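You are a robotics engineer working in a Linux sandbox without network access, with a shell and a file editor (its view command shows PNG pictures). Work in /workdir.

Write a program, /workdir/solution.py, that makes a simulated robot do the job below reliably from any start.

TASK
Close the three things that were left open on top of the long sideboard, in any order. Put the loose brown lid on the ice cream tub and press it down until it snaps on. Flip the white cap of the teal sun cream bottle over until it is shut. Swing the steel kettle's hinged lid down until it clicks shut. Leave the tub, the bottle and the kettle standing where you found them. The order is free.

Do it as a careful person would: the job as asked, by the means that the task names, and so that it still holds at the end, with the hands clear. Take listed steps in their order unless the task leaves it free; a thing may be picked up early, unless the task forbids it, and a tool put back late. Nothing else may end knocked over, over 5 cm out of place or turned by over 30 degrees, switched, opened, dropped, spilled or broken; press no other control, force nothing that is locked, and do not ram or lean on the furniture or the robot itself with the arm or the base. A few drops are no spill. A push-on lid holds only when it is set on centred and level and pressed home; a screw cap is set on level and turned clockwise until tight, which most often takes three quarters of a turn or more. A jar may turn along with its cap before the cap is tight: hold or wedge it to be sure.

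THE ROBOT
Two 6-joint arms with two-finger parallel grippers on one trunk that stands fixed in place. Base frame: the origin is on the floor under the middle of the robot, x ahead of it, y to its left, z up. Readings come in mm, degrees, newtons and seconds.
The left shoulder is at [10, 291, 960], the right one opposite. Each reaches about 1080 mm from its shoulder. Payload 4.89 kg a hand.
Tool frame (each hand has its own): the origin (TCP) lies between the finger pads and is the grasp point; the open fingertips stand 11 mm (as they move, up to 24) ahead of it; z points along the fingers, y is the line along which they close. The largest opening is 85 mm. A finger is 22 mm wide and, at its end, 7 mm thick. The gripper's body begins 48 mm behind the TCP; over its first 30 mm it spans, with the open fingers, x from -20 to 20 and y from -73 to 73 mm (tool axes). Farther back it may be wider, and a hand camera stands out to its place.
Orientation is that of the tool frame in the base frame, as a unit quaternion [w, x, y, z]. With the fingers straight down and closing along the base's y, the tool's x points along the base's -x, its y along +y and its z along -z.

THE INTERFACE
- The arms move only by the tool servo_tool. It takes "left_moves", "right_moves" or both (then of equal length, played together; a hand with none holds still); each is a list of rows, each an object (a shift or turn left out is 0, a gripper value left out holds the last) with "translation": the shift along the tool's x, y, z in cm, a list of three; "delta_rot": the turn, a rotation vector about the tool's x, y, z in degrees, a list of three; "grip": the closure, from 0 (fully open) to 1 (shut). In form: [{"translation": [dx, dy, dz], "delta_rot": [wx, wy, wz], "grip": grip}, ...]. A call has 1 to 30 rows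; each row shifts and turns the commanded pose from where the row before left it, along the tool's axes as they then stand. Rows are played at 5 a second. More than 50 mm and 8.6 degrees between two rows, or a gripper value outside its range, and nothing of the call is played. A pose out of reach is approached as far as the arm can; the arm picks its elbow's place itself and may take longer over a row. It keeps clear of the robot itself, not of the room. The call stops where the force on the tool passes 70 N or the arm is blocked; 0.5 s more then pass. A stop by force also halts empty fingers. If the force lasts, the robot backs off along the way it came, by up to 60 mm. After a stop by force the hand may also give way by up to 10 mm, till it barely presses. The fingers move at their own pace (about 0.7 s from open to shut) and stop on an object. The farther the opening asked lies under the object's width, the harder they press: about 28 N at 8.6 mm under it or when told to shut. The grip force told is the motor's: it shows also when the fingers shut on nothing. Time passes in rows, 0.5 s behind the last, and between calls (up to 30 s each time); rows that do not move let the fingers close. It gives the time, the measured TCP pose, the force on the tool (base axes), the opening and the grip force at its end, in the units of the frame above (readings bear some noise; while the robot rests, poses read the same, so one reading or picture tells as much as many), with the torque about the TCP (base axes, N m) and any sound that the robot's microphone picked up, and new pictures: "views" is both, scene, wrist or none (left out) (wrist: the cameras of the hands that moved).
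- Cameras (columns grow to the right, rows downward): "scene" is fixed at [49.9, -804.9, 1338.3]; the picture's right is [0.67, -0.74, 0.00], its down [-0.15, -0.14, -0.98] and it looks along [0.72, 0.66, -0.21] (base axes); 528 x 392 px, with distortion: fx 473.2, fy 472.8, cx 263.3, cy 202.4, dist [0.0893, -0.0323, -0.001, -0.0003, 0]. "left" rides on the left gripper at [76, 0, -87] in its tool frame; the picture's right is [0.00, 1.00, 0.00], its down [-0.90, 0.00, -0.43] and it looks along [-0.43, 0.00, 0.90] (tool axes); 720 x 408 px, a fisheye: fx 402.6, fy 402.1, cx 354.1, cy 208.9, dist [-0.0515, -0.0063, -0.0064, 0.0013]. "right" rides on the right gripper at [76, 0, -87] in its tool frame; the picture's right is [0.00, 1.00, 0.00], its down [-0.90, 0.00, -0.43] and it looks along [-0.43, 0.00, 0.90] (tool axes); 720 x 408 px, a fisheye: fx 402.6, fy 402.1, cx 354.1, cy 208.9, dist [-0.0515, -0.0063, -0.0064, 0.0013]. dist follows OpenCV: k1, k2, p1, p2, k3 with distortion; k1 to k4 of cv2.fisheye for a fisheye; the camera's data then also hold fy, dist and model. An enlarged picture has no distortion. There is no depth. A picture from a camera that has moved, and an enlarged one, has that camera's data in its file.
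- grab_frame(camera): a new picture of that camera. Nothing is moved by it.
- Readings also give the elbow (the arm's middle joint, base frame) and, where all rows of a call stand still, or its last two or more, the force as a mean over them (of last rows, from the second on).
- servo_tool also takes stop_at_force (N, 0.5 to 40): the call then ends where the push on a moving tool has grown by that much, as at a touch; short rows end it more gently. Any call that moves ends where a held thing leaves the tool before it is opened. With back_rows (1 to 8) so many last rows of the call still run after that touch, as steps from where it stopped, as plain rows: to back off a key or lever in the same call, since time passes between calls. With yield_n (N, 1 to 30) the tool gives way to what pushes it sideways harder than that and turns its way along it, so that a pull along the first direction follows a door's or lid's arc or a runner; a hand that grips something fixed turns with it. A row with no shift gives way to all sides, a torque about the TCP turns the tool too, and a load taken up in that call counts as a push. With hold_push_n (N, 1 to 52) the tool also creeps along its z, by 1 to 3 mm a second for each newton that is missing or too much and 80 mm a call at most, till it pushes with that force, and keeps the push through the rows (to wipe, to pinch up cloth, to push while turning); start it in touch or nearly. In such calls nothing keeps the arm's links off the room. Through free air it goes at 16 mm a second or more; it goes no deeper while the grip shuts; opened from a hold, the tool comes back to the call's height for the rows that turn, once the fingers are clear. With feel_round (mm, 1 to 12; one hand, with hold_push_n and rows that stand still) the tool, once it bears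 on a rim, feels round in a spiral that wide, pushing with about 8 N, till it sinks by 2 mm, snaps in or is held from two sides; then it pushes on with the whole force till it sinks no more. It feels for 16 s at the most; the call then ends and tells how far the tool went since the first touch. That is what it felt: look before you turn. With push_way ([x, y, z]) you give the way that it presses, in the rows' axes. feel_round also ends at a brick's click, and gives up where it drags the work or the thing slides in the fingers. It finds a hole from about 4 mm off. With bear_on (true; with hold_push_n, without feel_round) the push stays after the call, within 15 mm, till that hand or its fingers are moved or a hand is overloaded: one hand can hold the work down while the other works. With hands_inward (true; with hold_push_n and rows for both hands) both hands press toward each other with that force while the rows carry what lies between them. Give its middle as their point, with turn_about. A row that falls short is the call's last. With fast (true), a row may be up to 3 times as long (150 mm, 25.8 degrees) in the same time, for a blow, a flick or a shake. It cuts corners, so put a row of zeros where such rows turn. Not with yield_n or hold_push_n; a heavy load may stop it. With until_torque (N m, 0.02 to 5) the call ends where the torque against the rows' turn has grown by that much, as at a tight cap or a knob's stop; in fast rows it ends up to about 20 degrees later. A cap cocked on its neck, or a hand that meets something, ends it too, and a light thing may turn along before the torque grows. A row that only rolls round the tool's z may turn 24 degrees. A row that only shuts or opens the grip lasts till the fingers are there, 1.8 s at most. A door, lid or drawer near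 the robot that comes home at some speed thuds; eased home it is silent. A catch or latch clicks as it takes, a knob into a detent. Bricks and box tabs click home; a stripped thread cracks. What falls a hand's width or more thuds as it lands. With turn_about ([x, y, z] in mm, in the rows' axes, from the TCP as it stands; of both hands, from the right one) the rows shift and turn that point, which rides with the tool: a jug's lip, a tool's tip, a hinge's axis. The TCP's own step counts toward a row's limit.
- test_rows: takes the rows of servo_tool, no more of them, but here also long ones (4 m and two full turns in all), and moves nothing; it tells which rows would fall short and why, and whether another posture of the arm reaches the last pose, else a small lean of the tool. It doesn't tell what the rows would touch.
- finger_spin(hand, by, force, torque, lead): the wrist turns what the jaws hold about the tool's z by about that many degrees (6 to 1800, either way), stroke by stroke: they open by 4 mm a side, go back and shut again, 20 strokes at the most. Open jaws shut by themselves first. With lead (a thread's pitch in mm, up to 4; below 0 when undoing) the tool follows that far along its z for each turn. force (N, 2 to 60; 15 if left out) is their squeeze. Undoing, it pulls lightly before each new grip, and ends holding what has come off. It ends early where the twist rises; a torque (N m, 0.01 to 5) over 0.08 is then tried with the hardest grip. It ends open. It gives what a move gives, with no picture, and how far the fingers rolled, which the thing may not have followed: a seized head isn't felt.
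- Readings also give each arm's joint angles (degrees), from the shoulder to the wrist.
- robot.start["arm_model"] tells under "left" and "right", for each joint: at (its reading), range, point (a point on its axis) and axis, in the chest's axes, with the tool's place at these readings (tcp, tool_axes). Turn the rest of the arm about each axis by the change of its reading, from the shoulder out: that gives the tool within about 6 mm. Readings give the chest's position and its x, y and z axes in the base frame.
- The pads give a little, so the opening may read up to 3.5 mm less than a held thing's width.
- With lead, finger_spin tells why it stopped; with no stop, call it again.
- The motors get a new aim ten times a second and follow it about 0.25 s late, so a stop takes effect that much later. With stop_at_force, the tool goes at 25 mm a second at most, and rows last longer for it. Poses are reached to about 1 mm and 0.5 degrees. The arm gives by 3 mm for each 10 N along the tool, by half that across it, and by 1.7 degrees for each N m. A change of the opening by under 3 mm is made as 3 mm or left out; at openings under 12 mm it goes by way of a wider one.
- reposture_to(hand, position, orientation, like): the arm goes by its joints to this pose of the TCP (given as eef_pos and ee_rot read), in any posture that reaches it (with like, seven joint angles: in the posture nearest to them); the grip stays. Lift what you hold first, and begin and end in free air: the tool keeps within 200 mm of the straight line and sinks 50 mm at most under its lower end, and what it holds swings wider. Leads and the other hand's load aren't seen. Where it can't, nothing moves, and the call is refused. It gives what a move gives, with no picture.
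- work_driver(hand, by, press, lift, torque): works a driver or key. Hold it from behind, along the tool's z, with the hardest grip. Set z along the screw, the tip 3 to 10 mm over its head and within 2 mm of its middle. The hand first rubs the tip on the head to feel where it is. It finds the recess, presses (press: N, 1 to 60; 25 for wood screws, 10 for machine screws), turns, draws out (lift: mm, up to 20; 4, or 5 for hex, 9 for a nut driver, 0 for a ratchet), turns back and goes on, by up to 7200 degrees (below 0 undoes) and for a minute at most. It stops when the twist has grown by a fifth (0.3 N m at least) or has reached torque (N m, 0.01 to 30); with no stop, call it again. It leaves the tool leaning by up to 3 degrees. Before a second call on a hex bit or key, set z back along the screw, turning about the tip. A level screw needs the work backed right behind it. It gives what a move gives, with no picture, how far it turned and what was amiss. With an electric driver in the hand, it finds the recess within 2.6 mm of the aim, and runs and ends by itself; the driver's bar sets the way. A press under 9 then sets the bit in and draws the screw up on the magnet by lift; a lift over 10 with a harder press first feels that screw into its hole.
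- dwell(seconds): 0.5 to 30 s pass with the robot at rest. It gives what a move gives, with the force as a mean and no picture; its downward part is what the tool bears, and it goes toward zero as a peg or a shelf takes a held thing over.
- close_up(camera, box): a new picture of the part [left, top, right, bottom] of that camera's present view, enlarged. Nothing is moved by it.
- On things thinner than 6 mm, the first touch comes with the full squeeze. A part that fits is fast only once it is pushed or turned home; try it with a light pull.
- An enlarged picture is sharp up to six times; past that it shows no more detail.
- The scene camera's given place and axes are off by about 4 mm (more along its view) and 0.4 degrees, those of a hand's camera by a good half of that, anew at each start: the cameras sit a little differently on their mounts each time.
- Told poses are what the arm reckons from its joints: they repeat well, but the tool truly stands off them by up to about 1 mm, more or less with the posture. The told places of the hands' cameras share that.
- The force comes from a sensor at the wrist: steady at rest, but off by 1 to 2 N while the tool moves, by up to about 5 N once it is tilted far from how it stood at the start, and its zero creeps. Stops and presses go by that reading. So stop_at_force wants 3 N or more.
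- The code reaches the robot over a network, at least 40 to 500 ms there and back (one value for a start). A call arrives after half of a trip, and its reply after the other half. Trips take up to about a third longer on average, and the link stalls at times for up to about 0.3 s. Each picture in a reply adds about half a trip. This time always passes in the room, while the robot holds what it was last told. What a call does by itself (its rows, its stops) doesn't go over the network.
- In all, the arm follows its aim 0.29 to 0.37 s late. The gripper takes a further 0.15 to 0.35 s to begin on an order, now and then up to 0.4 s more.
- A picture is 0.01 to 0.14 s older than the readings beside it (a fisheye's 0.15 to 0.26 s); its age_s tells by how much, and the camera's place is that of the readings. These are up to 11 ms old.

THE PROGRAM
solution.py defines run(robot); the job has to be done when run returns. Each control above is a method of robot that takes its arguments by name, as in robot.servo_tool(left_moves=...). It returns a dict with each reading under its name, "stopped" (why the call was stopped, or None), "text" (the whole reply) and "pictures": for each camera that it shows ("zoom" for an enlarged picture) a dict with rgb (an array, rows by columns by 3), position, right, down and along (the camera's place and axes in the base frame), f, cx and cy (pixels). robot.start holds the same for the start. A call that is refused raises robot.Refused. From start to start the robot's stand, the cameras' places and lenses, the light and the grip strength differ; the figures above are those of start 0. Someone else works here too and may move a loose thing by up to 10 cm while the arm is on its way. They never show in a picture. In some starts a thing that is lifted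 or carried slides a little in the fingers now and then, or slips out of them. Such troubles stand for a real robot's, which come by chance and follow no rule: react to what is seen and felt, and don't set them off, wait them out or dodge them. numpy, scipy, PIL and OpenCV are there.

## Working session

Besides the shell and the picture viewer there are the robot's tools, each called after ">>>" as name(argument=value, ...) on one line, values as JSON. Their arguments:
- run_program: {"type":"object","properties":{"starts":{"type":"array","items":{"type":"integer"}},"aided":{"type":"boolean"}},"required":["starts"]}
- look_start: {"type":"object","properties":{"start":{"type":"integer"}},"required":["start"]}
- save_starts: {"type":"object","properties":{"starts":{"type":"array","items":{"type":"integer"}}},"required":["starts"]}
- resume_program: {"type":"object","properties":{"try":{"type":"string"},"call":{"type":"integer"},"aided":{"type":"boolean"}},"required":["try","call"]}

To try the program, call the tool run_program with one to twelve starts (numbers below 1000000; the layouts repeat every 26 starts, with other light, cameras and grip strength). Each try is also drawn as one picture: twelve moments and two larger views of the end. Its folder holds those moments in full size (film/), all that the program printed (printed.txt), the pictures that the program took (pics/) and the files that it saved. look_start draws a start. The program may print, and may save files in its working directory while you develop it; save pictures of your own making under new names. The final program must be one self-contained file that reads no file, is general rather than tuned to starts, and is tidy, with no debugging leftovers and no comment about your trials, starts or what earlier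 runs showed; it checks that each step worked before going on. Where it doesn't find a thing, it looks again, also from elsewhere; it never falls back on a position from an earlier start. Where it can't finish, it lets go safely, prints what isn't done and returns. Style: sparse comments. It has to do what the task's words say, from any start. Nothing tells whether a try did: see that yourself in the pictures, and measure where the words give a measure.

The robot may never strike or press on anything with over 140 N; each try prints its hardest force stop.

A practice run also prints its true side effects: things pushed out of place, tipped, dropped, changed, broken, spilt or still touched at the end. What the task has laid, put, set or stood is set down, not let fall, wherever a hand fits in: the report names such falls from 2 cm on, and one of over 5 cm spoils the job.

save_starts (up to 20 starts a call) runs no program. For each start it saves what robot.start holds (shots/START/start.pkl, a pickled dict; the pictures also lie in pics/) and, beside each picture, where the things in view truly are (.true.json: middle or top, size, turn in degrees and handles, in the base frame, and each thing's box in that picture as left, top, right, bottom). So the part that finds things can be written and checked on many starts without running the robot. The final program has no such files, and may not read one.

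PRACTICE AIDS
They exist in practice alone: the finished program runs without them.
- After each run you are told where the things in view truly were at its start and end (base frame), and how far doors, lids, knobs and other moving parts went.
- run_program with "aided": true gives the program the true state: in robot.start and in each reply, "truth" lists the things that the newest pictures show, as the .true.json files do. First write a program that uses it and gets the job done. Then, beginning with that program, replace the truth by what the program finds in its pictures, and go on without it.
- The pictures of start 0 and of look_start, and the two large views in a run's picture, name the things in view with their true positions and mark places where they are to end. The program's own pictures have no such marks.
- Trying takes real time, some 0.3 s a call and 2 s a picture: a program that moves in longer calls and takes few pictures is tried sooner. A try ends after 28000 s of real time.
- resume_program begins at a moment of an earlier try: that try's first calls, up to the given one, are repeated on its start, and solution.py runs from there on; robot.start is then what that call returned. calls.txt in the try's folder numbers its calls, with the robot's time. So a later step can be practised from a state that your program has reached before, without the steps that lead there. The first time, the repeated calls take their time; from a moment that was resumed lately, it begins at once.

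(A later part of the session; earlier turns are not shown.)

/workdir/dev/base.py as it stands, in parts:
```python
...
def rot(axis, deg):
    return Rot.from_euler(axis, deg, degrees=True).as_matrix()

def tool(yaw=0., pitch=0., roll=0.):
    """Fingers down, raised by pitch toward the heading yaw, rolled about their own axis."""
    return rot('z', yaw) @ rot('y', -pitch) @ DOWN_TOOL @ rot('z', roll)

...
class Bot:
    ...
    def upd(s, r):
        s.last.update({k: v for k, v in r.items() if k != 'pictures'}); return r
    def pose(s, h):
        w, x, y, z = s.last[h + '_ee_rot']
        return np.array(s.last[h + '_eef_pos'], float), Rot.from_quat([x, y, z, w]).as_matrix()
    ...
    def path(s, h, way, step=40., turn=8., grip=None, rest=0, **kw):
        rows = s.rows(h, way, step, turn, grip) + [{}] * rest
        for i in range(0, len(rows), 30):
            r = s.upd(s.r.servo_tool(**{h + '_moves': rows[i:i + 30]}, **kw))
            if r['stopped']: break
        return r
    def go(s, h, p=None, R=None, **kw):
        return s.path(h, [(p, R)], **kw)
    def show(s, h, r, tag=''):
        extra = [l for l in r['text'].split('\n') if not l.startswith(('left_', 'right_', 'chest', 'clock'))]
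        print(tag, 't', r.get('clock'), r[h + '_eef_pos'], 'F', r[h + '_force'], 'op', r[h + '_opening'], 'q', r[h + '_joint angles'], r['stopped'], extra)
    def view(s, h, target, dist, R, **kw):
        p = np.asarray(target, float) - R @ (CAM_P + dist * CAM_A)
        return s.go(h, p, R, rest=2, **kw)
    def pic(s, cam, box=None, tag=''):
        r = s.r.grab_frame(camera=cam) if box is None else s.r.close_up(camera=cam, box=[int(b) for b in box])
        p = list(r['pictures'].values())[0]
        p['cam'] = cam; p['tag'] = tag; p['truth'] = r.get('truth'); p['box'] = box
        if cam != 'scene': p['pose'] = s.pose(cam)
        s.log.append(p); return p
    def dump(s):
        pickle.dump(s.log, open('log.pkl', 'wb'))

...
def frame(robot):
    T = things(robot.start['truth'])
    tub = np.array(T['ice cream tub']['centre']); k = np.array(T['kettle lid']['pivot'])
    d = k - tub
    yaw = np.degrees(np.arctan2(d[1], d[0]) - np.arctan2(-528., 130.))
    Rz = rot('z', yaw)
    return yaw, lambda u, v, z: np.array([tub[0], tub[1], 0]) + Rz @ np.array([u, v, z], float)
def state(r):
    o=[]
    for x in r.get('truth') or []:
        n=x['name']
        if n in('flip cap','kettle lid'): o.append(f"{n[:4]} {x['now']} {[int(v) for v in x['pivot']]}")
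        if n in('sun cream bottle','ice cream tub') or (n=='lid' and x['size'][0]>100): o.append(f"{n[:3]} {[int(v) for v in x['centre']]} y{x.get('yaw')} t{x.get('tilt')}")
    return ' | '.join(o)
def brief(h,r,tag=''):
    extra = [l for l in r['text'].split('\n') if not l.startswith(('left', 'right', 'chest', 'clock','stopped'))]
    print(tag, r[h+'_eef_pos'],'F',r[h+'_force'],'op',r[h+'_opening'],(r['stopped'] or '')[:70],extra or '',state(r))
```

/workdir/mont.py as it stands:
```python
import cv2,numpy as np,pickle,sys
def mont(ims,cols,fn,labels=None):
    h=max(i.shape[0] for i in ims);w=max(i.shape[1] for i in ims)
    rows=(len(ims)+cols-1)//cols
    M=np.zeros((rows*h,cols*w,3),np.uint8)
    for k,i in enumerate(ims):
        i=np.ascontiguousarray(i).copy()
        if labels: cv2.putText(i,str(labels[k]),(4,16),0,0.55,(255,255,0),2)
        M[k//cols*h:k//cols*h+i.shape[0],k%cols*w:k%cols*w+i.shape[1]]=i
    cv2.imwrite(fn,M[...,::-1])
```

>>> run_program(starts=[24], aided=true)

```text
start 24: the program ran to its end; ended at 33 s after 15 calls; force stops 0; side effects: none; picture: runs/007_start24/film.png
truly, at the start (base frame, mm): ice cream tub middle [737.0, 196.0, 839.0], turned -90.0 degrees; flip cap middle [742.0, 46.0, 948.0], turned to 130.0 degrees (shut 0.0, open 130.0); kettle lid middle [863.0, -342.0, 1069.0], turned to 81.8 degrees (shut 0.0, open 82.0)
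truly, at the end (base frame, mm): ice cream tub middle [737.0, 196.0, 839.0], turned -90.0 degrees; flip cap middle [742.0, 46.0, 948.0], turned to 130.0 degrees (shut 0.0, open 130.0); kettle lid middle [863.0, -342.0, 1069.0], turned to 81.8 degrees (shut 0.0, open 82.0); lid middle [659.0, 367.0, 795.0], turned 179.0 degrees; round table mat middle [757.0, 191.0, 792.0], turned 180.0 degrees; pen middle [754.0, 566.0, 799.0], turned -50.0 degrees; big water bottle middle [958.0, 315.0, 956.0], turned -90.0 degrees; usb stick middle [844.0, 555.0, 798.0], turned -20.0 degrees; sun cream bottle middle [716.0, 46.0, 866.0], turned -90.0 degrees; lid middle [958.0, 315.0, 1118.0], turned -90.0 degrees; china drawer middle [742.0, 603.0, 676.0], slid to 0.0 (shut 0.0, open 303.0); lid middle [972.0, 179.0, 880.0], turned -90.0 degrees; glasses case middle [835.0, 695.0, 814.0], turned -80.0 degrees; pill bottle middle [972.0, 179.0, 838.0], turned -90.0 degrees; portion pack middle [787.0, 1.0, 812.0], turned -90.0 degrees
truly, parts that move: flip cap turns from 0 (shut) to 130 (open) degrees: 130 at the start, 130 to 130 on the way, 130 at the end; kettle lid turns from 0 (shut) to 82 (open) degrees: 81.8 at the start, 81.8 to 81.8 on the way, 81.8 at the end; china drawer slides from 0 (shut) to 303 (open) mm: 0 at the start, 0 to 0 on the way, 0 at the end
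-0.33196945179978155
door top [613.1, 366.7, 812.0] F [0.1, -0.4, 1.2] op 0.0 stopped in row 16 (left hand): the force on the tool changed by as muc  ice [737, 196, 839] y-90.0 t0 | flip 130.0 [731, 46, 937] | kett 81.8 [864, -333, 1012] | lid [738, 366, 795] y180.0 t0 | sun [716, 46, 866] y-90.0 t0
touch [748.5, 365.3, 814.9] F [-0.1, -0.3, 0.7] op 72.4 stopped in row 15 (left hand): the force on the tool changed by as muc  ice [737, 196, 839] y-90.0 t0 | flip 130.0 [731, 46, 937] | kett 81.8 [864, -333, 1012] | lid [738, 366, 795] y180.0 t0 | sun [716, 46, 866] y-90.0 t0
drag [708.7, 366.7, 815.0] F [1.5, 0.4, 2.9] op 72.8   ice [737, 196, 839] y-90.0 t0 | flip 130.0 [731, 46, 937] | kett 81.8 [864, -333, 1012] | lid [703, 367, 795] y179.0 t0 | sun [716, 46, 866] y-90.0 t0
drag [658.4, 366.4, 815.0] F [2.0, -0.2, 4.8] op 72.8   ice [737, 196, 839] y-90.0 t0 | flip 130.0 [731, 46, 937] | kett 81.8 [864, -333, 1012] | lid [659, 367, 795] y179.0 t0 | sun [716, 46, 866] y-90.0 t0
up [657.1, 366.3, 897.4] F [0.1, -0.1, -0.5] op 72.4   ice [737, 196, 839] y-90.0 t0 | flip 130.0 [731, 46, 937] | kett 81.8 [864, -333, 1012] | lid [659, 367, 795] y179.0 t0 | sun [716, 46, 866] y-90.0 t0
 t 32.6 [607.9, 366.9, 999.9] F [5.3, -1.2, 0.7] op 85.3 q [-16.0, 1.5, 0.0, 135.4, 47.3, -73.5, 90.0] None []
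```

```bash
cd /workdir; tail -3 runs/007_start24/calls.txt; cat > dev/e4.py <<'E'
def run(robot):
    b=Bot(robot); yaw,W=frame(robot); print(yaw)
    try:
        h='left'
        r=b.view('right',W(-40,60,880),380,tool(50,15)); b.show('right',r)
        R=tool(35,90,90)
        L=np.array([659,367,795.]); tip=L+[-87.5+17,0,0]; g=tip-24*R[:,2]
        r=b.path(h,[(g+[-60,0,100],tool(20,90,90)),(g+[-50,0,0],R)],grip=.55,rest=1); b.show(h,r)
        r=b.go(h,g,R,step=5,stop_at_force=6); brief(h,r,'in')
        b.pic('right');b.pic('left')
        r=b.go(h,g,R,grip=1,rest=6); brief(h,r,'grip')
        r=b.go(h,g+[0,0,20],R,step=5,rest=2); brief(h,r,'lift')
        b.pic('left')
        r=b.go(h,g+[0,0,125],R,step=15,rest=2); brief(h,r,'lift')
        r=b.upd(robot.dwell(seconds=10)); brief(h,r,'dwell')
        off=R.T@(g-L)
        way=[]
        for s in np.linspace(0,1,7)[1:]:
            Q=tool(35-89.3*s,90,90); c=(L+[0,0,125])*(1-s)+s*W(0,0,920)
            way.append((c+Q@off,Q))
        r=b.path(h,way,step=20,turn=5,rest=2); brief(h,r,'over'); b.show(h,r)
        b.pic('right');b.pic('left');r=b.upd(robot.dwell(seconds=1)); brief(h,r,'dwell')
    finally: b.dump()
E
cat dev/base.py dev/e4.py > solution.py; cat > show.py <<'E'
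import sys,glob
from mont import *
d=sorted(glob.glob('runs/*'))[-1] if sys.argv[1]=='-' else glob.glob('runs/'+sys.argv[1]+'*')[0]
L=pickle.load(open(d+'/log.pkl','rb'))
w=int(sys.argv[2]); cols=int(sys.argv[3])
idx=eval(sys.argv[4]) if len(sys.argv)>4 else range(len(L))
ims=[]
for i in idx:
    p=L[i]; im=p['rgb']
    if p['cam']!='scene':
        if abs(p['right'][2])>.7: im=np.rot90(im,1 if p['right'][2]>0 else 3)
        else: im=im[::-1,::-1]
    s=w/max(im.shape[:2]); ims.append(cv2.resize(np.ascontiguousarray(im),None,fx=s,fy=s,interpolation=cv2.INTER_AREA))
mont(ims,cols,'v/a.png',[f"{i} {L[i].get('tag','')}" for i in idx]); print(d,len(L))
E
```

```text
13 28.3 s servo_tool
14 32.6 s reposture_to
15 32.9 s grab_frame
```

>>> resume_program(try="007_start24", call=14, aided=true)

```text
start 24: the program ran to its end; ended at 69 s after 14 calls; force stops 0; side effects: ice cream tub/cap is still touched; picture: runs/008_start24/film.png
truly, at the start (base frame, mm): ice cream tub middle [737.0, 196.0, 839.0], turned -90.0 degrees; flip cap middle [742.0, 46.0, 948.0], turned to 130.0 degrees (shut 0.0, open 130.0); kettle lid middle [863.0, -342.0, 1069.0], turned to 81.8 degrees (shut 0.0, open 82.0)
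truly, at the end (base frame, mm): ice cream tub middle [737.0, 196.0, 839.0], turned -90.0 degrees; flip cap middle [742.0, 46.0, 948.0], turned to 130.0 degrees (shut 0.0, open 130.0); kettle lid middle [863.0, -342.0, 1069.0], turned to 81.8 degrees (shut 0.0, open 82.0); lid middle [737.0, 197.0, 917.0], turned 90.0 degrees; round table mat middle [757.0, 191.0, 792.0], turned 180.0 degrees; big water bottle middle [958.0, 315.0, 956.0], turned -90.0 degrees; sun cream bottle middle [716.0, 46.0, 866.0], turned -90.0 degrees; lid middle [972.0, 179.0, 880.0], turned -90.0 degrees; pill bottle middle [972.0, 179.0, 838.0], turned -90.0 degrees; lid middle [958.0, 315.0, 1118.0], turned -90.0 degrees; portion pack middle [787.0, 1.0, 812.0], turned -90.0 degrees; usb stick middle [844.0, 555.0, 798.0], turned -20.0 degrees; saucer middle [806.0, 1.0, 804.0], turned 180.0 degrees; portion pack middle [824.0, 0.0, 812.0], turned -90.0 degrees; sugar stick middle [673.0, -74.0, 800.0], turned -88.0 degrees; sugar stick middle [715.0, -74.0, 800.0], turned -92.0 degrees
truly, parts that move: flip cap turns from 0 (shut) to 130 (open) degrees: 130 at the start, 130 to 130 on the way, 130 at the end; kettle lid turns from 0 (shut) to 82 (open) degrees: 81.8 at the start, 81.8 to 81.8 on the way, 81.8 at the end; china drawer slides from 0 (shut) to 303 (open) mm: 0 at the start, 0 to 0 on the way, 0 at the end
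-0.33196945179978155
 t 36.1 [600.5, 140.8, 1103.9] F [0.3, -0.3, 0.1] op 85.3 q [35.0, 30.5, 0.0, 61.4, 106.3, 86.4, -14.5] None ["right joints allow a turn about the tool's z of: [190.0, -160.0]"]
 t 38.6 [517.9, 352.4, 795.4] F [3.9, -3.9, 1.1] op 38.1 q [14.5, 39.7, 0.0, 135.7, 85.0, -139.4, 90.4] None ["left joints allow a turn about the tool's z of: [260.0, -80.0]"]
in [569.0, 352.9, 795.5] F [4.1, -4.3, 0.9] op 38.1   ice [737, 196, 839] y-90.0 t0 | flip 130.0 [731, 46, 937] | kett 81.8 [864, -333, 1012] | lid [659, 367, 795] y179.0 t0 | sun [716, 46, 866] y-90.0 t0
grip [568.8, 352.9, 795.5] F [3.9, -4.5, 0.9] op 9.2   ice [737, 196, 839] y-90.0 t0 | flip 130.0 [731, 46, 937] | kett 81.8 [864, -333, 1012] | lid [659, 367, 795] y179.0 t0 | sun [716, 46, 866] y-90.0 t0
lift [568.3, 354.0, 814.2] F [4.0, -4.2, -0.1] op 9.2   ice [737, 196, 839] y-90.0 t0 | flip 130.0 [731, 46, 937] | kett 81.8 [864, -333, 1012] | lid [659, 368, 812] y179.0 t1 | sun [716, 46, 866] y-90.0 t0
lift [569.2, 352.5, 920.0] F [4.0, -4.2, -0.1] op 9.2   ice [737, 196, 839] y-90.0 t0 | flip 130.0 [731, 46, 937] | kett 81.8 [864, -333, 1012] | lid [659, 367, 918] y180.0 t1 | sun [716, 46, 866] y-90.0 t0
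dwell [569.2, 352.5, 919.9] F [3.9, -4.3, -0.2] op 9.2   ice [737, 196, 839] y-90.0 t0 | flip 130.0 [731, 46, 937] | kett 81.8 [864, -333, 1012] | lid [659, 367, 918] y180.0 t1 | sun [716, 46, 866] y-90.0 t0
over [721.5, 286.6, 920.1] F [5.9, 4.0, 0.7] op 9.2   ice [737, 196, 839] y-90.0 t0 | flip 130.0 [731, 46, 937] | kett 81.8 [864, -333, 1012] | lid [737, 197, 917] y90.0 t2 | sun [716, 46, 866] y-90.0 t0
 t 66.0 [721.5, 286.6, 920.1] F [5.9, 4.0, 0.7] op 9.2 q [-21.7, 34.7, 0.0, 102.7, 46.7, -14.1, 89.2] None ["left joints allow a turn about the tool's z of: [260.0, -80.0]"]
dwell [721.5, 286.7, 920.1] F [6.0, 3.9, 0.7] op 9.2   ice [737, 196, 839] y-90.0 t0 | flip 130.0 [731, 46, 937] | kett 81.8 [864, -333, 1012] | lid [737, 197, 917] y90.0 t2 | sun [716, 46, 866] y-90.0 t0
```

```bash
cd /workdir; python3 show.py - 640 2 "[0,1,3,4]"; tail -3 runs/008*/calls.txt
```

```text
runs/008_start24 5
26 66.3 s grab_frame
27 66.7 s grab_frame
28 68.5 s dwell
```

View /workdir/v/a.png

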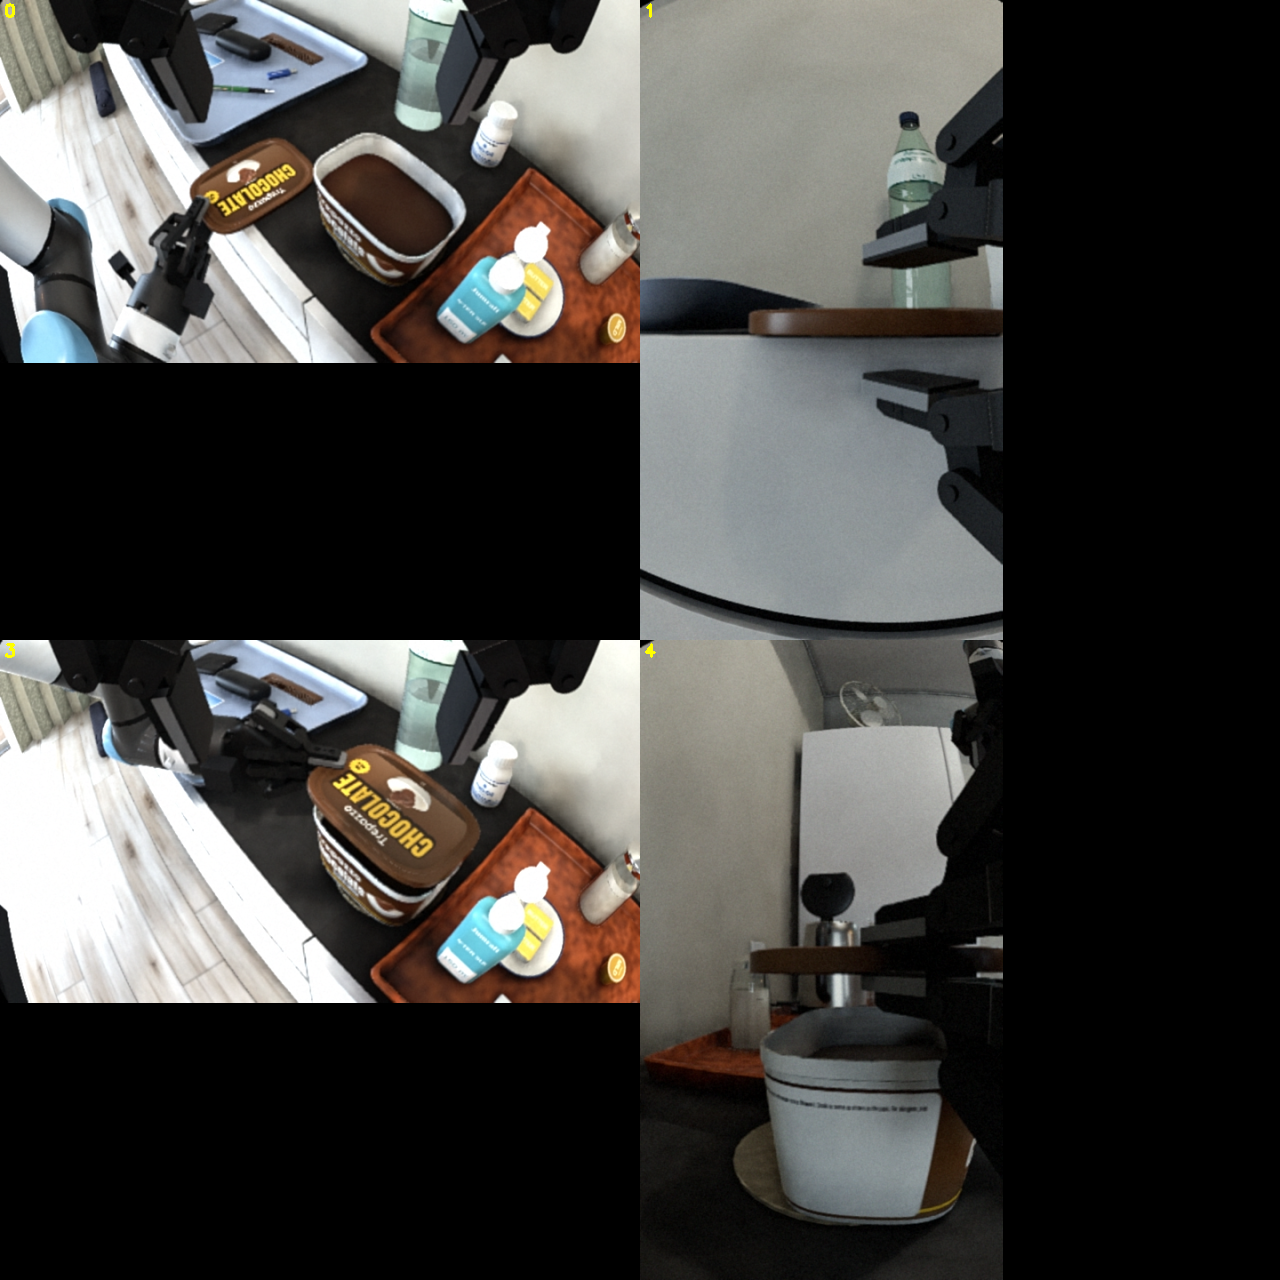

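```bash
cd /workdir; cat > dev/e5.py <<'E'
def run(robot):
    b=Bot(robot); yaw,W=frame(robot); print(yaw)
    try:
        h='left'
        p,R=b.pose(h)
        r=b.go(h,p-[0,0,30],R,step=2,stop_at_force=3.5); brief(h,r,'down')
        b.pic('left'); b.pic('right',[250,120,510,330])
        p,_=b.pose(h)
        r=b.go(h,p+[0,0,6],R,grip=1-18/85,rest=5); brief(h,r,'open')
        b.pic('left')
        for d in (6,12,18,24,36):
            r=b.go(h,p+[0,d,6],R,step=2); brief(h,r,d)
        b.pic('left'); b.pic('right',[170,90,420,320])
        b.go('right',[450,-200,1250],tool())
        r=b.path(h,[(p+[-20,60,60],R),(W(-130,170,1000),tool(0,90,90))]); brief(h,r)
        x,y,z,w=Rot.from_matrix(tool(yaw)).as_quat()
        r=b.upd(robot.reposture_to(hand=h,position=list(W(-180,170,1000)),orientation=[w,x,y,z],like=[0,10,0,100,110,90,0])); b.show(h,r)
        b.view(h,W(0,0,884),260,tool(yaw,-10),grip=0); b.pic(h,[180,100,540,304])
        r=b.go(h,W(0,0,930),tool(yaw),grip=0.15,rest=1)
        for f in (4,10,20,30,40):
            r=b.go(h,b.pose(h)[0]-[0,0,35],step=2,stop_at_force=f); brief(h,r,f)
        b.view(h,W(0,0,884),260,tool(yaw,40),grip=0); b.pic(h,[180,100,540,304])
    finally: b.dump()
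E
cat dev/base.py dev/e5.py > solution.py
```

```text
(no output)
```

>>> resume_program(try="008_start24", call=28, aided=true)

```text
start 24: the program ran to its end; ended at 117 s after 25 calls; force stops 0; side effects: none; picture: runs/009_start24/film.png
truly, at the start (base frame, mm): ice cream tub middle [737.0, 196.0, 839.0], turned -90.0 degrees; flip cap middle [742.0, 46.0, 948.0], turned to 130.0 degrees (shut 0.0, open 130.0); kettle lid middle [863.0, -342.0, 1069.0], turned to 81.8 degrees (shut 0.0, open 82.0)
truly, at the end (base frame, mm): ice cream tub middle [724.0, 194.0, 839.0], turned -88.0 degrees; flip cap middle [742.0, 46.0, 948.0], turned to 130.0 degrees (shut 0.0, open 130.0); kettle lid middle [863.0, -342.0, 1069.0], turned to 81.8 degrees (shut 0.0, open 82.0); lid middle [725.0, 193.0, 884.0], turned 92.0 degrees; sun cream bottle middle [716.0, 46.0, 866.0], turned -90.0 degrees; round table mat middle [757.0, 191.0, 792.0], turned 180.0 degrees; portion pack middle [787.0, 1.0, 812.0], turned -90.0 degrees; saucer middle [806.0, 1.0, 804.0], turned 180.0 degrees; sugar stick middle [673.0, -74.0, 800.0], turned -88.0 degrees; portion pack middle [824.0, 0.0, 812.0], turned -90.0 degrees; sugar stick middle [694.0, -74.0, 800.0], turned -90.0 degrees; sugar stick middle [715.0, -74.0, 800.0], turned -92.0 degrees; big water bottle middle [958.0, 315.0, 956.0], turned -90.0 degrees; lid middle [972.0, 179.0, 880.0], turned -90.0 degrees; sugar tray middle [810.0, -80.0, 804.0], turned -90.0 degrees; pill bottle middle [972.0, 179.0, 838.0], turned -90.0 degrees
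truly, parts that move: flip cap turns from 0 (shut) to 130 (open) degrees: 130 at the start, 130 to 130 on the way, 130 at the end; kettle lid turns from 0 (shut) to 82 (open) degrees: 81.8 at the start, 81.8 to 81.8 on the way, 81.8 at the end; china drawer slides from 0 (shut) to 303 (open) mm: 0 at the start, 0 to 0 on the way, 0 at the end
 | kett 81.8 [864, -333, 1012] | lid [736, 196, 894] y90.0 t8 | sun [716, 46, 866] y-90.0 t0
6 [721.5, 292.4, 908.4] F [6.2, 3.9, 0.4] op 18.4   ice [737, 196, 839] y-90.0 t0 | kett 81.8 [864, -333, 1012] | lid [736, 196, 894] y90.0 t8 | sun [716, 46, 866] y-90.0 t0
12 [721.8, 298.5, 907.4] F [6.0, 3.5, 0.3] op 18.4   ice [737, 196, 839] y-90.0 t0 | kett 81.8 [864, -333, 1012] | lid [736, 197, 894] y89.0 t8 | sun [716, 46, 866] y-90.0 t0
18 [722.4, 305.2, 907.5] F [6.1, 3.7, -0.2] op 18.4   ice [737, 196, 839] y-90.0 t0 | kett 81.8 [864, -333, 1012] | lid [736, 197, 894] y89.0 t8 | sun [716, 46, 866] y-90.0 t0
24 [721.4, 310.3, 908.3] F [6.0, 4.0, 0.4] op 18.4   ice [737, 196, 839] y-90.0 t0 | kett 81.8 [864, -333, 1012] | lid [737, 196, 884] y90.0 t0 | sun [716, 46, 866] y-90.0 t0
36 [721.7, 323.1, 907.3] F [6.0, 3.3, 0.1] op 18.4   ice [737, 196, 839] y-90.0 t0 | kett 81.8 [864, -333, 1012] | lid [737, 196, 884] y90.0 t0 | sun [716, 46, 866] y-90.0 t0
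 [608.1, 368.1, 1000.9] F [5.3, -1.5, 0.2] op 18.4   ice [737, 196, 839] y-90.0 t0 | kett 81.8 [864, -333, 1012] | lid [737, 196, 884] y90.0 t0 | sun [716, 46, 866] y-90.0 t0
 t 94.3 [558.5, 367.3, 1000.1] F [0.0, -0.4, -0.4] op 18.4 q [-9.5, 2.4, 0.0, 108.9, 111.2, 89.9, -9.9] None []
4 [737.4, 196.2, 904.6] F [0.0, 0.3, 0.8] op 72.4 stopped in row 16 (left hand): the force on the tool changed by as muc  ice [737, 196, 839] y-90.0 t0 | kett 81.8 [864, -333, 1012] | lid [737, 196, 884] y89.0 t0 | sun [716, 46, 866] y-90.0 t0
10 [737.7, 195.9, 906.2] F [-1.4, 0.7, 5.6] op 66.6 stopped in row 5 (left hand): the force on the tool changed by as much  ice [737, 196, 839] y-90.0 t0 | kett 81.8 [864, -333, 1012] | lid [737, 196, 884] y90.0 t0 | sun [716, 46, 866] y-90.0 t0
20 [738.2, 196.9, 904.2] F [-0.8, 1.6, 2.7] op 73.4 stopped in row 6 (left hand): the force on the tool changed by as much ['heard: snap'] ice [737, 196, 839] y-90.0 t0 | kett 81.8 [864, -333, 1012] | lid [737, 196, 884] y90.0 t0 | sun [716, 46, 866] y-90.0 t0
30 [737.9, 196.1, 903.6] F [-1.1, 0.1, 9.7] op 73.4 stopped in row 11 (left hand): the force on the tool changed by as muc  ice [737, 194, 839] y-90.0 t0 | kett 81.8 [864, -333, 1012] | lid [738, 193, 884] y90.0 t0 | sun [716, 46, 866] y-90.0 t0
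40 [738.7, 196.4, 902.1] F [-1.5, -0.1, 13.5] op 76.8 stopped in row 16 (left hand): the force on the tool changed by as muc  ice [738, 194, 839] y-90.0 t0 | kett 81.8 [864, -333, 1012] | lid [738, 193, 884] y90.0 t0 | sun [716, 46, 866] y-90.0 t0
```

```bash
cd /workdir; python3 show.py - 420 4
```

```text
runs/009_start24 7
```

View /workdir/v/a.png

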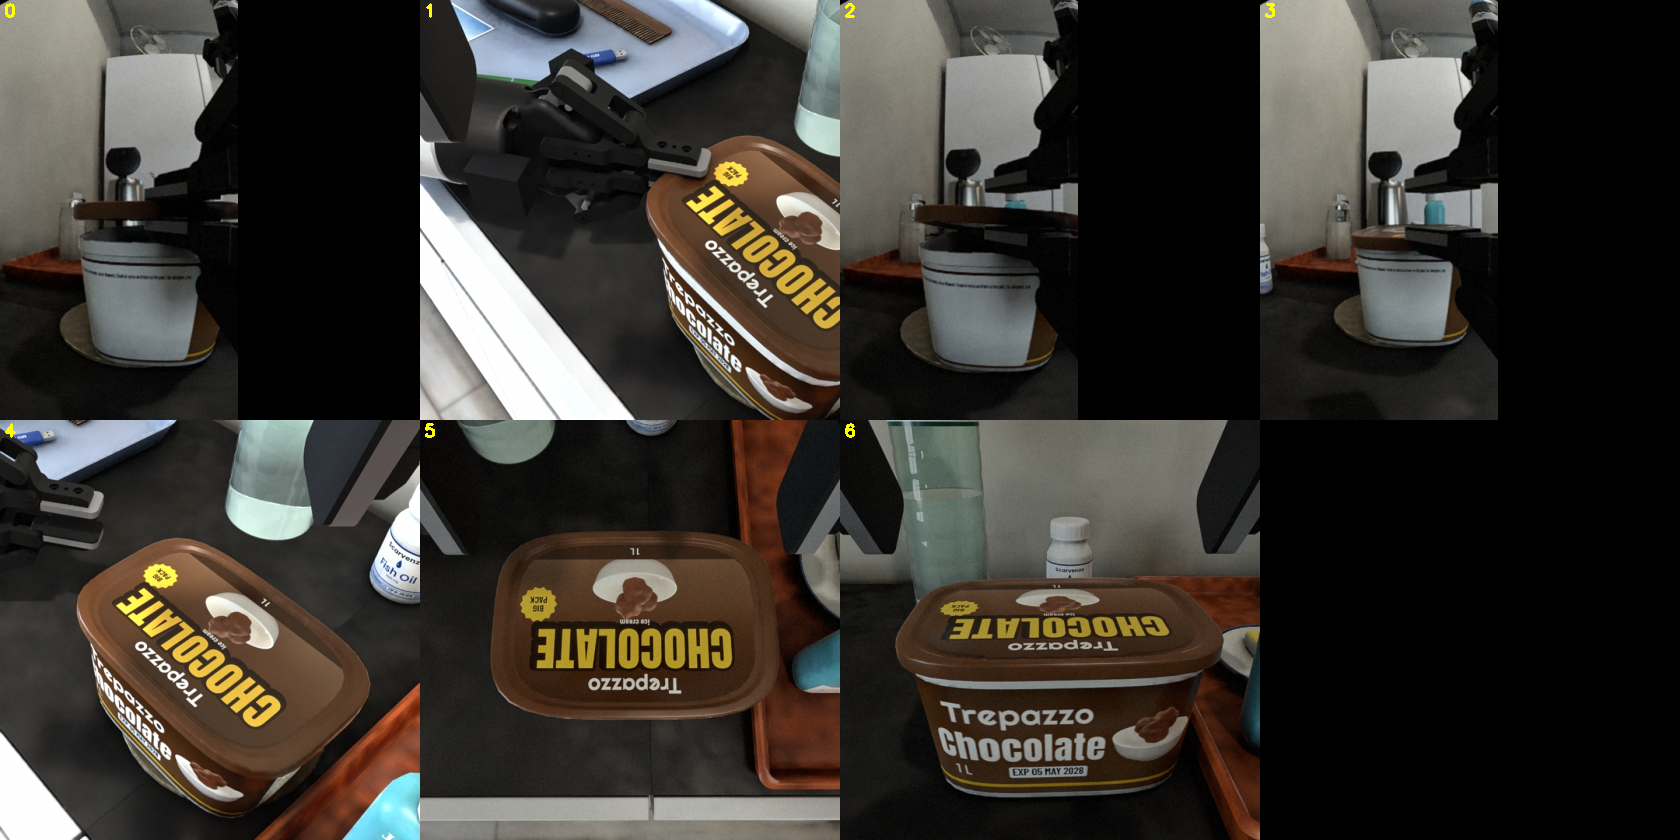

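```bash
cd /workdir; python3 - <<'E'
s=open('dev/base.py').read()
s=s.replace("def state(r):","WATCH=['lid','ice cream tub']\ndef state(r):").replace("        n=x['name']\n","        n=x['name']\n        if n not in WATCH: continue\n")
s=s.replace("(r['stopped'] or '')[:70]","('T' if 'as much as was' in r['stopped'] else r['stopped'][:120]) if r['stopped'] else ''")
s+='''
def true(b,name):
    for x in b.last['truth']:
        if x['name']==name and (name!='lid' or x['size'][0]>100): return x
def repost(b,h,p,R,like):
    x,y,z,w=Rot.from_matrix(R).as_quat()
    return b.upd(b.r.reposture_to(hand=h,position=[float(v) for v in p],orientation=[w,x,y,z],like=like))
def wrap(a,m=180): return (a+m/2)%m-m/2
'''
open('dev/base.py','w').write(s)
E
cat > dev/e6.py <<'E'
def run(robot):
    b=Bot(robot); yaw,W=frame(robot); h='left'
    rng=np.random.default_rng(int(robot.start['left_eef_pos'][0]*10+robot.start['pictures']['scene']['rgb'].sum()))
    Z=[180,100,540,304]
    def lid():
        t=true(b,'lid'); return np.array(t['centre']),t['yaw']
    def tub():
        t=true(b,'ice cream tub'); return np.array(t['centre'])+[0,0,45],t['yaw']
    try:
        b.go(h,[580,230,1250],tool(0,5),rest=2); b.pic(h,tag='survey')
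        b.go('right',[600,-300,1220],tool(0,35),rest=2); b.pic('right',tag='ksurvey')
        r=b.view(h,W(0,170,795),320,tool(yaw,-12)); b.pic(h,Z,'lid'); brief(h,r,'look')
        for y in (-50,50):
            r=b.view(h,W(0,170,795),320,tool(yaw+y,0)); b.pic(h,Z,'lid')
        r=b.view(h,tub()[0],280,tool(yaw,-10)); b.pic(h,Z,'tub'); brief(h,r,'look')
        c,a=lid(); a=wrap(a)
        r=b.go(h,c+[10,0,60],tool(a),grip=0.0,rest=1); brief(h,r,'above')
        c,a=lid(); a=wrap(a)
        r=b.go(h,c+[10,0,30],tool(a))
        r=b.go(h,c+[10,0,5],stop_at_force=4,step=3); brief(h,r,'touch')
        r=b.upd(robot.servo_tool(left_moves=[{}]*3,hold_push_n=5))
        p,_=b.pose(h); c,a2=lid()
        r=b.go(h,p+W(-85,170,795)-c,tool(yaw),hold_push_n=5,step=6); brief(h,r,'drag')
        b.go(h,b.pose(h)[0]+[0,0,60])
        r=b.view(h,lid()[0],320,tool(yaw,-12)); b.pic(h,Z,'lidedge')
        b.go(h,[560,350,1000],tool())
        repost(b,h,[600,350,1000],tool(0,90,90),[0,20,0,130,60,-90,90])
        r=b.view('right',tub()[0],400,tool(45,15)); b.pic('right',[215,100,495,304],'obs_tub')
        L,a=lid(); a=wrap(a); R=tool(a+45,90,90)
        g=L+rot('z',a)@[-87.5+17,0,0]-24*R[:,2]; out=-rot('z',a)[:,0]
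        r=b.path(h,[(g+40*out+[0,0,100],tool(a+30,90,90)),(g+40*out,R)],grip=.55,rest=1); brief(h,r,r['left_joint angles'])
        r=b.go(h,g,R,step=5,stop_at_force=6)
        r=b.go(h,g,R,grip=1,rest=6); brief(h,r,'grip')
        r=b.go(h,g+[0,0,120],R,step=15,rest=2); brief(h,r,'lift')
        off=R.T@(g-L); way=[]; T,ta=tub(); turn=wrap(ta-a+90)-90
        for s in np.linspace(0,1,7)[1:]:
            Q=tool(a+45+turn*s,90,90); c=(L+[0,0,120])*(1-s)+s*(T+[0,0,32])
            way.append((c+Q@off,Q))
        r=b.path(h,way,step=20,turn=5,rest=2); brief(h,r,r['left_joint angles'])
        b.pic('right',[215,100,495,304],'obs_lid'); b.pic('left',None,'held')
        e=np.round(rng.uniform(-1,1,3)*[6,6,4],1); c,la=lid(); print('ERR',e)
        p,R=b.pose(h); D=rot('z',wrap(ta-la)+e[2]); p=np.r_[(T+D@(p-c))[:2]+e[:2],p[2]]; R=D@R
        r=b.go(h,p,R,step=5)
        r=b.go(h,p-[0,0,30],R,step=2,stop_at_force=3.5); brief(h,r,'down')
        p,_=b.pose(h)
        r=b.go(h,p+[0,0,5],R,grip=1-17/85,rest=5); brief(h,r,'open')
        d=rot('z',wrap(ta-90)+90)[:,0]
        r=b.go(h,p+[0,0,5]+40*d,R,step=3); brief(h,r,'out')
        b.pic('right',[215,100,495,304],'obs_set')
        b.go('right',[450,-250,1250],tool())
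        r=b.path(h,[(p+[-20,60,60],R),([600,350,1000],tool(0,90,90))])
        repost(b,h,[560,350,1000],tool(),[0,10,0,100,110,90,0])
        b.view(h,T,280,tool(yaw,-10),grip=0); b.pic(h,Z,'set')
        c,la=lid(); T,ta=tub()
        if c[2]>884.5:
            Q=tool(wrap(la-90))
            b.go(h,c+[0,0,40],Q)
            r=b.go(h,c,Q,step=2,stop_at_force=3); brief(h,r,'touch')
            c,la=lid(); p,_=b.pose(h)
            r=b.go(h,p+(T-c)*[1,1,0],tool(wrap(ta-90)),step=1,turn=.5,hold_push_n=3,rest=2); brief(h,r,'nudge')
            r=b.go(h,b.pose(h)[0]+[0,0,40]); brief(h,r,'up')
        r=b.go(h,tub()[0]+[0,0,50],tool(yaw),grip=1,rest=4)
        r=b.go(h,b.pose(h)[0]-[0,0,35],step=2,stop_at_force=4); brief(h,r,'touch')
        for f in (10,20,30,40,50):
            r=b.upd(robot.servo_tool(left_moves=[{}]*5,hold_push_n=f))
            if 'heard' in r['text']: break
        brief(h,r,f)
        r=b.go(h,b.pose(h)[0]+[0,0,100]); brief(h,r,'end')
        WATCH[:]=['flip cap','sun cream bottle']
        B=np.array(true(b,'sun cream bottle')['centre'])+[0,0,69]
        for y,pt in ((0,0),(-60,10)):
            r=b.view(h,B,230,tool(yaw+y,pt),grip=0); b.pic(h,[250,130,460,280],'cap')
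        t=true(b,'flip cap'); P=np.array(t['pivot']); y=np.degrees(np.arctan2(-t['axis'][0],t['axis'][1])); R=tool(y); Rz=rot('z',y)
        def tip(u,z): return P+Rz@[u+11,0,z+24]
        r=b.path(h,[(tip(35,80),R),(tip(35,14),R)],step=20,rest=2,grip=1); brief(h,r,np.round(tip(35,14)))
        r=b.path(h,[(tip(u,z),R) for u,z in [(26,14),(22,17),(16,20),(10,22),(4,23),(-2,23),(-8,22),(-14,20),(-19,17),(-23,13)]],step=3); brief(h,r,'arc')
        r=b.go(h,b.pose(h)[0]-[0,0,12],step=1,stop_at_force=3)
        for f in (5,10,15,20,30,40):
            if 'heard' in r['text']: break
            r=b.upd(robot.servo_tool(left_moves=[{}]*5,hold_push_n=f))
        brief(h,r,f)
        r=b.go(h,b.pose(h)[0]+[0,0,60])
        for y,pt in ((0,0),(-60,10)):
            r=b.view(h,B,230,tool(yaw+y,pt),grip=0); b.pic(h,[250,130,460,280],'capshut')
        b.go(h,[450,250,1250],tool())
        h='right'; WATCH[:]=['kettle lid']
        t=true(b,'kettle lid'); P=np.array(t['pivot']); Rz=rot('z',yaw); R=tool(yaw,40)
        for y,pt in ((10,45),(-30,45),(0,20)):
            r=b.view(h,P+[0,-30,30],340,tool(yaw+y,pt)); b.pic(h,Z,'kettle')
        def at(a,rr,n,side=-28):
            a=np.radians(a); d=Rz@[0,-np.cos(a),np.sin(a)]; nn=Rz@[0,np.sin(a),np.cos(a)]
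            return P+rr*d+n*nn+side*Rz[:,0]-R[:,2]*16
        r=b.path(h,[(at(82,78,60,-100)+[0,0,60],R),(at(82,78,45),R)],grip=1)
        r=b.path(h,[(at(a,78,20),R) for a in (82,70,55,40,25,12)],step=8); brief(h,r,'arc')
        r=b.go(h,b.pose(h)[0]-[0,0,30],step=2,stop_at_force=3)
        for f in (5,10,15,20,30,40):
            if 'heard' in r['text']: break
            r=b.upd(robot.servo_tool(right_moves=[{}]*5,hold_push_n=f,push_way=list(-R[2])))
        brief(h,r,f)
        r=b.go(h,b.pose(h)[0]+[0,0,60])
        for y,pt in ((10,45),):
            r=b.view(h,P+[0,-30,30],340,tool(yaw+y,pt),grip=0); b.pic(h,Z,'kettleshut')
    finally: b.dump(); print(' '*3000)
E
cat dev/base.py dev/e6.py > solution.py
```

```text
(no output)
```

>>> run_program(starts=[0,1,2,3,16,19], aided=true)

```text
start 0: the program ran to its end; ended at 191 s after 85 calls; force stops 0; side effects: none; picture: runs/010_start0/film.png
truly, at the start (base frame, mm): ice cream tub middle [791.0, 83.0, 839.0], turned -97.0 degrees; flip cap middle [779.0, -67.0, 948.0], turned to 130.0 degrees (shut 0.0, open 130.0); kettle lid middle [855.0, -466.0, 1069.0], turned to 81.8 degrees (shut 0.0, open 82.0)
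truly, at the end (base frame, mm): ice cream tub middle [792.0, 82.0, 839.0], turned -97.0 degrees; flip cap middle [779.0, -67.0, 948.0], turned to 130.0 degrees (shut 0.0, open 130.0); kettle lid middle [849.0, -515.0, 1012.0], turned to -0.0 degrees (shut 0.0, open 82.0); kettle middle [853.0, -487.0, 911.0], turned 83.0 degrees; tea bag middle [666.0, -456.0, 801.0]; coffee cup middle [709.0, -684.0, 829.0], turned -127.0 degrees; kettle tray middle [787.0, -577.0, 804.0], turned -97.0 degrees; shot glass middle [793.0, -321.0, 830.0], turned 173.0 degrees; kettle base middle [852.0, -516.0, 808.0], turned -87.0 degrees; kettle base plug middle [1025.0, -555.0, 930.0], turned -97.0 degrees
truly, parts that move: flip cap turns from 0 (shut) to 130 (open) degrees: 130 at the start, 130 to 130 on the way, 130 at the end; kettle lid turns from 0 (shut) to 82 (open) degrees: 81.8 at the start, -0 to 81.8 on the way, -0 at the end; china drawer slides from 0 (shut) to 303 (open) mm: 0 at the start, 0 to 0 on the way, 0 at the end; kettle switch turns from 0 (shut) to 14 (open) degrees: 0 at the start, 0 to 0 on the way, 0 at the end

start 1: the program ran to its end; ended at 151 s after 79 calls; force stops 0; side effects: none; picture: runs/010_start1/film.png
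truly, at the start (base frame, mm): ice cream tub middle [697.0, 270.0, 839.0], turned -84.0 degrees; flip cap middle [719.0, 122.0, 948.0], turned to 130.0 degrees (shut 0.0, open 130.0); kettle lid middle [883.0, -250.0, 1069.0], turned to 81.8 degrees (shut 0.0, open 82.0)
truly, at the end (base frame, mm): ice cream tub middle [697.0, 270.0, 839.0], turned -84.0 degrees; flip cap middle [693.0, 119.0, 938.0], turned to 0.0 degrees (shut 0.0, open 130.0); kettle lid middle [889.0, -299.0, 1012.0], turned to -0.0 degrees (shut 0.0, open 82.0); kettle middle [886.0, -271.0, 911.0], turned 96.0 degrees; tea bag middle [696.0, -283.0, 801.0]; coffee cup middle [790.0, -496.0, 829.0], turned -114.0 degrees; kettle tray middle [842.0, -373.0, 804.0], turned -84.0 degrees; shot glass middle [790.0, -122.0, 830.0], turned -174.0 degrees; kettle base middle [891.0, -300.0, 808.0], turned -74.0 degrees; kettle base plug middle [1068.0, -298.0, 930.0], turned -84.0 degrees; kettle switch middle [980.0, -237.0, 835.0], turned to 0.0 degrees (shut 0.0, open 14.0); lid middle [697.0, 270.0, 883.0], turned 96.0 degrees
truly, parts that move: flip cap turns from 0 (shut) to 130 (open) degrees: 130 at the start, 0 to 130 on the way, 0 at the end; kettle lid turns from 0 (shut) to 82 (open) degrees: 81.8 at the start, -0 to 81.8 on the way, -0 at the end; china drawer slides from 0 (shut) to 303 (open) mm: 0 at the start, 0 to 0 on the way, 0 at the end; kettle switch turns from 0 (shut) to 14 (open) degrees: 0 at the start, 0 to 0 on the way, 0 at the end

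start 2: the program ran to its end; ended at 156 s after 82 calls; force stops 0; side effects: none; picture: runs/010_start2/film.png
truly, at the start (base frame, mm): ice cream tub middle [706.0, 224.0, 839.0], turned -91.0 degrees; flip cap middle [710.0, 74.0, 948.0], turned to 130.0 degrees (shut 0.0, open 130.0); kettle lid middle [828.0, -315.0, 1069.0], turned to 81.8 degrees (shut 0.0, open 82.0); tea bag middle [638.0, -325.0, 801.0]; shot glass middle [751.0, -177.0, 830.0], turned 179.0 degrees
truly, at the end (base frame, mm): ice cream tub middle [707.0, 224.0, 839.0], turned -91.0 degrees; flip cap middle [684.0, 74.0, 938.0], turned to -0.0 degrees (shut 0.0, open 130.0); kettle lid middle [827.0, -364.0, 1012.0], turned to -0.0 degrees (shut 0.0, open 82.0); kettle middle [828.0, -336.0, 911.0], turned 89.0 degrees; tea bag middle [638.0, -325.0, 801.0]; coffee cup middle [706.0, -547.0, 829.0], turned -121.0 degrees; kettle tray middle [772.0, -432.0, 804.0], turned -91.0 degrees; shot glass middle [751.0, -177.0, 830.0], turned 179.0 degrees; kettle base middle [830.0, -365.0, 808.0], turned -81.0 degrees; kettle base plug middle [1006.0, -385.0, 930.0], turned -91.0 degrees; kettle switch middle [925.0, -314.0, 835.0], turned to 0.0 degrees (shut 0.0, open 14.0); lid middle [707.0, 224.0, 883.0], turned 89.0 degrees
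truly, parts that move: flip cap turns from 0 (shut) to 130 (open) degrees: 130 at the start, -0 to 130 on the way, -0 at the end; kettle lid turns from 0 (shut) to 82 (open) degrees: 81.8 at the start, -0 to 81.8 on the way, -0 at the end; china drawer slides from 0 (shut) to 303 (open) mm: 0 at the start, 0 to 0 on the way, 0 at the end; kettle switch turns from 0 (shut) to 14 (open) degrees: 0 at the start, 0 to 0 on the way, 0 at the end

start 3: the program ran to its end; ended at 176 s after 84 calls; force stops 0; side effects: none; picture: runs/010_start3/film.png
truly, at the start (base frame, mm): ice cream tub middle [747.0, 264.0, 839.0], turned -84.0 degrees; flip cap middle [768.0, 115.0, 948.0], turned to 130.0 degrees (shut 0.0, open 130.0); kettle lid middle [931.0, -257.0, 1069.0], turned to 81.8 degrees (shut 0.0, open 82.0)
truly, at the end (base frame, mm): ice cream tub middle [747.0, 264.0, 839.0], turned -84.0 degrees; flip cap middle [742.0, 113.0, 938.0], turned to -0.0 degrees (shut 0.0, open 130.0); kettle lid middle [936.0, -306.0, 1012.0], turned to -0.0 degrees (shut 0.0, open 82.0); kettle middle [933.0, -278.0, 911.0], turned 96.0 degrees; tea bag middle [744.0, -289.0, 801.0]; coffee cup middle [836.0, -502.0, 829.0], turned -114.0 degrees; kettle tray middle [889.0, -380.0, 804.0], turned -84.0 degrees; shot glass middle [838.0, -129.0, 830.0], turned -174.0 degrees; kettle base middle [938.0, -307.0, 808.0], turned -74.0 degrees
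truly, parts that move: flip cap turns from 0 (shut) to 130 (open) degrees: 130 at the start, -0 to 130 on the way, -0 at the end; kettle lid turns from 0 (shut) to 82 (open) degrees: 81.8 at the start, -0 to 81.8 on the way, -0 at the end; china drawer slides from 0 (shut) to 303 (open) mm: 0 at the start, 0 to 0 on the way, 0 at the end; kettle switch turns from 0 (shut) to 14 (open) degrees: 0 at the start, 0 to 0 on the way, 0 at the end

start 16: the program ran to its end; ended at 144 s after 77 calls; force stops 0; side effects: none; picture: runs/010_start16/film.png
truly, at the start (base frame, mm): ice cream tub middle [711.0, 116.0, 839.0], turned -96.0 degrees; flip cap middle [702.0, -34.0, 948.0], turned to 130.0 degrees (shut 0.0, open 130.0); kettle lid middle [786.0, -432.0, 1069.0], turned to 81.8 degrees (shut 0.0, open 82.0)
truly, at the end (base frame, mm): ice cream tub middle [713.0, 117.0, 839.0], turned -96.0 degrees; flip cap middle [676.0, -32.0, 938.0], turned to -0.0 degrees (shut 0.0, open 130.0); kettle lid middle [781.0, -481.0, 1012.0], turned to -0.0 degrees (shut 0.0, open 82.0); kettle middle [784.0, -453.0, 911.0], turned 84.0 degrees; tea bag middle [596.0, -426.0, 801.0]; coffee cup middle [644.0, -653.0, 829.0], turned -126.0 degrees; kettle tray middle [720.0, -544.0, 804.0], turned -96.0 degrees; shot glass middle [721.0, -287.0, 830.0], turned 174.0 degrees; kettle base middle [783.0, -482.0, 808.0], turned -86.0 degrees; kettle switch middle [882.0, -439.0, 835.0], turned to 0.0 degrees (shut 0.0, open 14.0)
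truly, parts that move: flip cap turns from 0 (shut) to 130 (open) degrees: 130 at the start, -0 to 130 on the way, -0 at the end; kettle lid turns from 0 (shut) to 82 (open) degrees: 81.8 at the start, -0 to 81.8 on the way, -0 at the end; china drawer slides from 0 (shut) to 303 (open) mm: 0 at the start, 0 to 0 on the way, 0 at the end; kettle switch turns from 0 (shut) to 14 (open) degrees: 0 at the start, 0 to 0 on the way, 0 at the end

start 19: the program ran to its end; ended at 155 s after 78 calls; force stops 0; side effects: none; picture: runs/010_start19/film.png
truly, at the start (base frame, mm): ice cream tub middle [687.0, 294.0, 839.0], turned -85.0 degrees; flip cap middle [707.0, 146.0, 948.0], turned to 130.0 degrees (shut 0.0, open 130.0); kettle lid middle [865.0, -228.0, 1069.0], turned to 81.8 degrees (shut 0.0, open 82.0)
truly, at the end (base frame, mm): ice cream tub middle [687.0, 298.0, 839.0], turned -85.0 degrees; flip cap middle [680.0, 143.0, 938.0], turned to -0.0 degrees (shut 0.0, open 130.0); kettle lid middle [870.0, -278.0, 1012.0], turned to -0.0 degrees (shut 0.0, open 82.0); kettle middle [868.0, -250.0, 911.0], turned 95.0 degrees; tea bag middle [678.0, -259.0, 801.0]; coffee cup middle [769.0, -472.0, 829.0], turned -115.0 degrees; kettle tray middle [822.0, -351.0, 804.0], turned -85.0 degrees; shot glass middle [774.0, -99.0, 830.0], turned -175.0 degrees; kettle base middle [872.0, -278.0, 808.0], turned -75.0 degrees; kettle base plug middle [1049.0, -279.0, 930.0], turned -85.0 degrees; lid middle [687.0, 298.0, 883.0], turned 96.0 degrees
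truly, parts that move: flip cap turns from 0 (shut) to 130 (open) degrees: 130 at the start, 0 to 130 on the way, -0 at the end; kettle lid turns from 0 (shut) to 82 (open) degrees: 81.8 at the start, -0 to 81.8 on the way, -0 at the end; china drawer slides from 0 (shut) to 303 (open) mm: 0 at the start, 0 to 0 on the way, 0 at the end; kettle switch turns from 0 (shut) to 14 (open) degrees: 0 at the start, 0 to 0 on the way, 0 at the end
```

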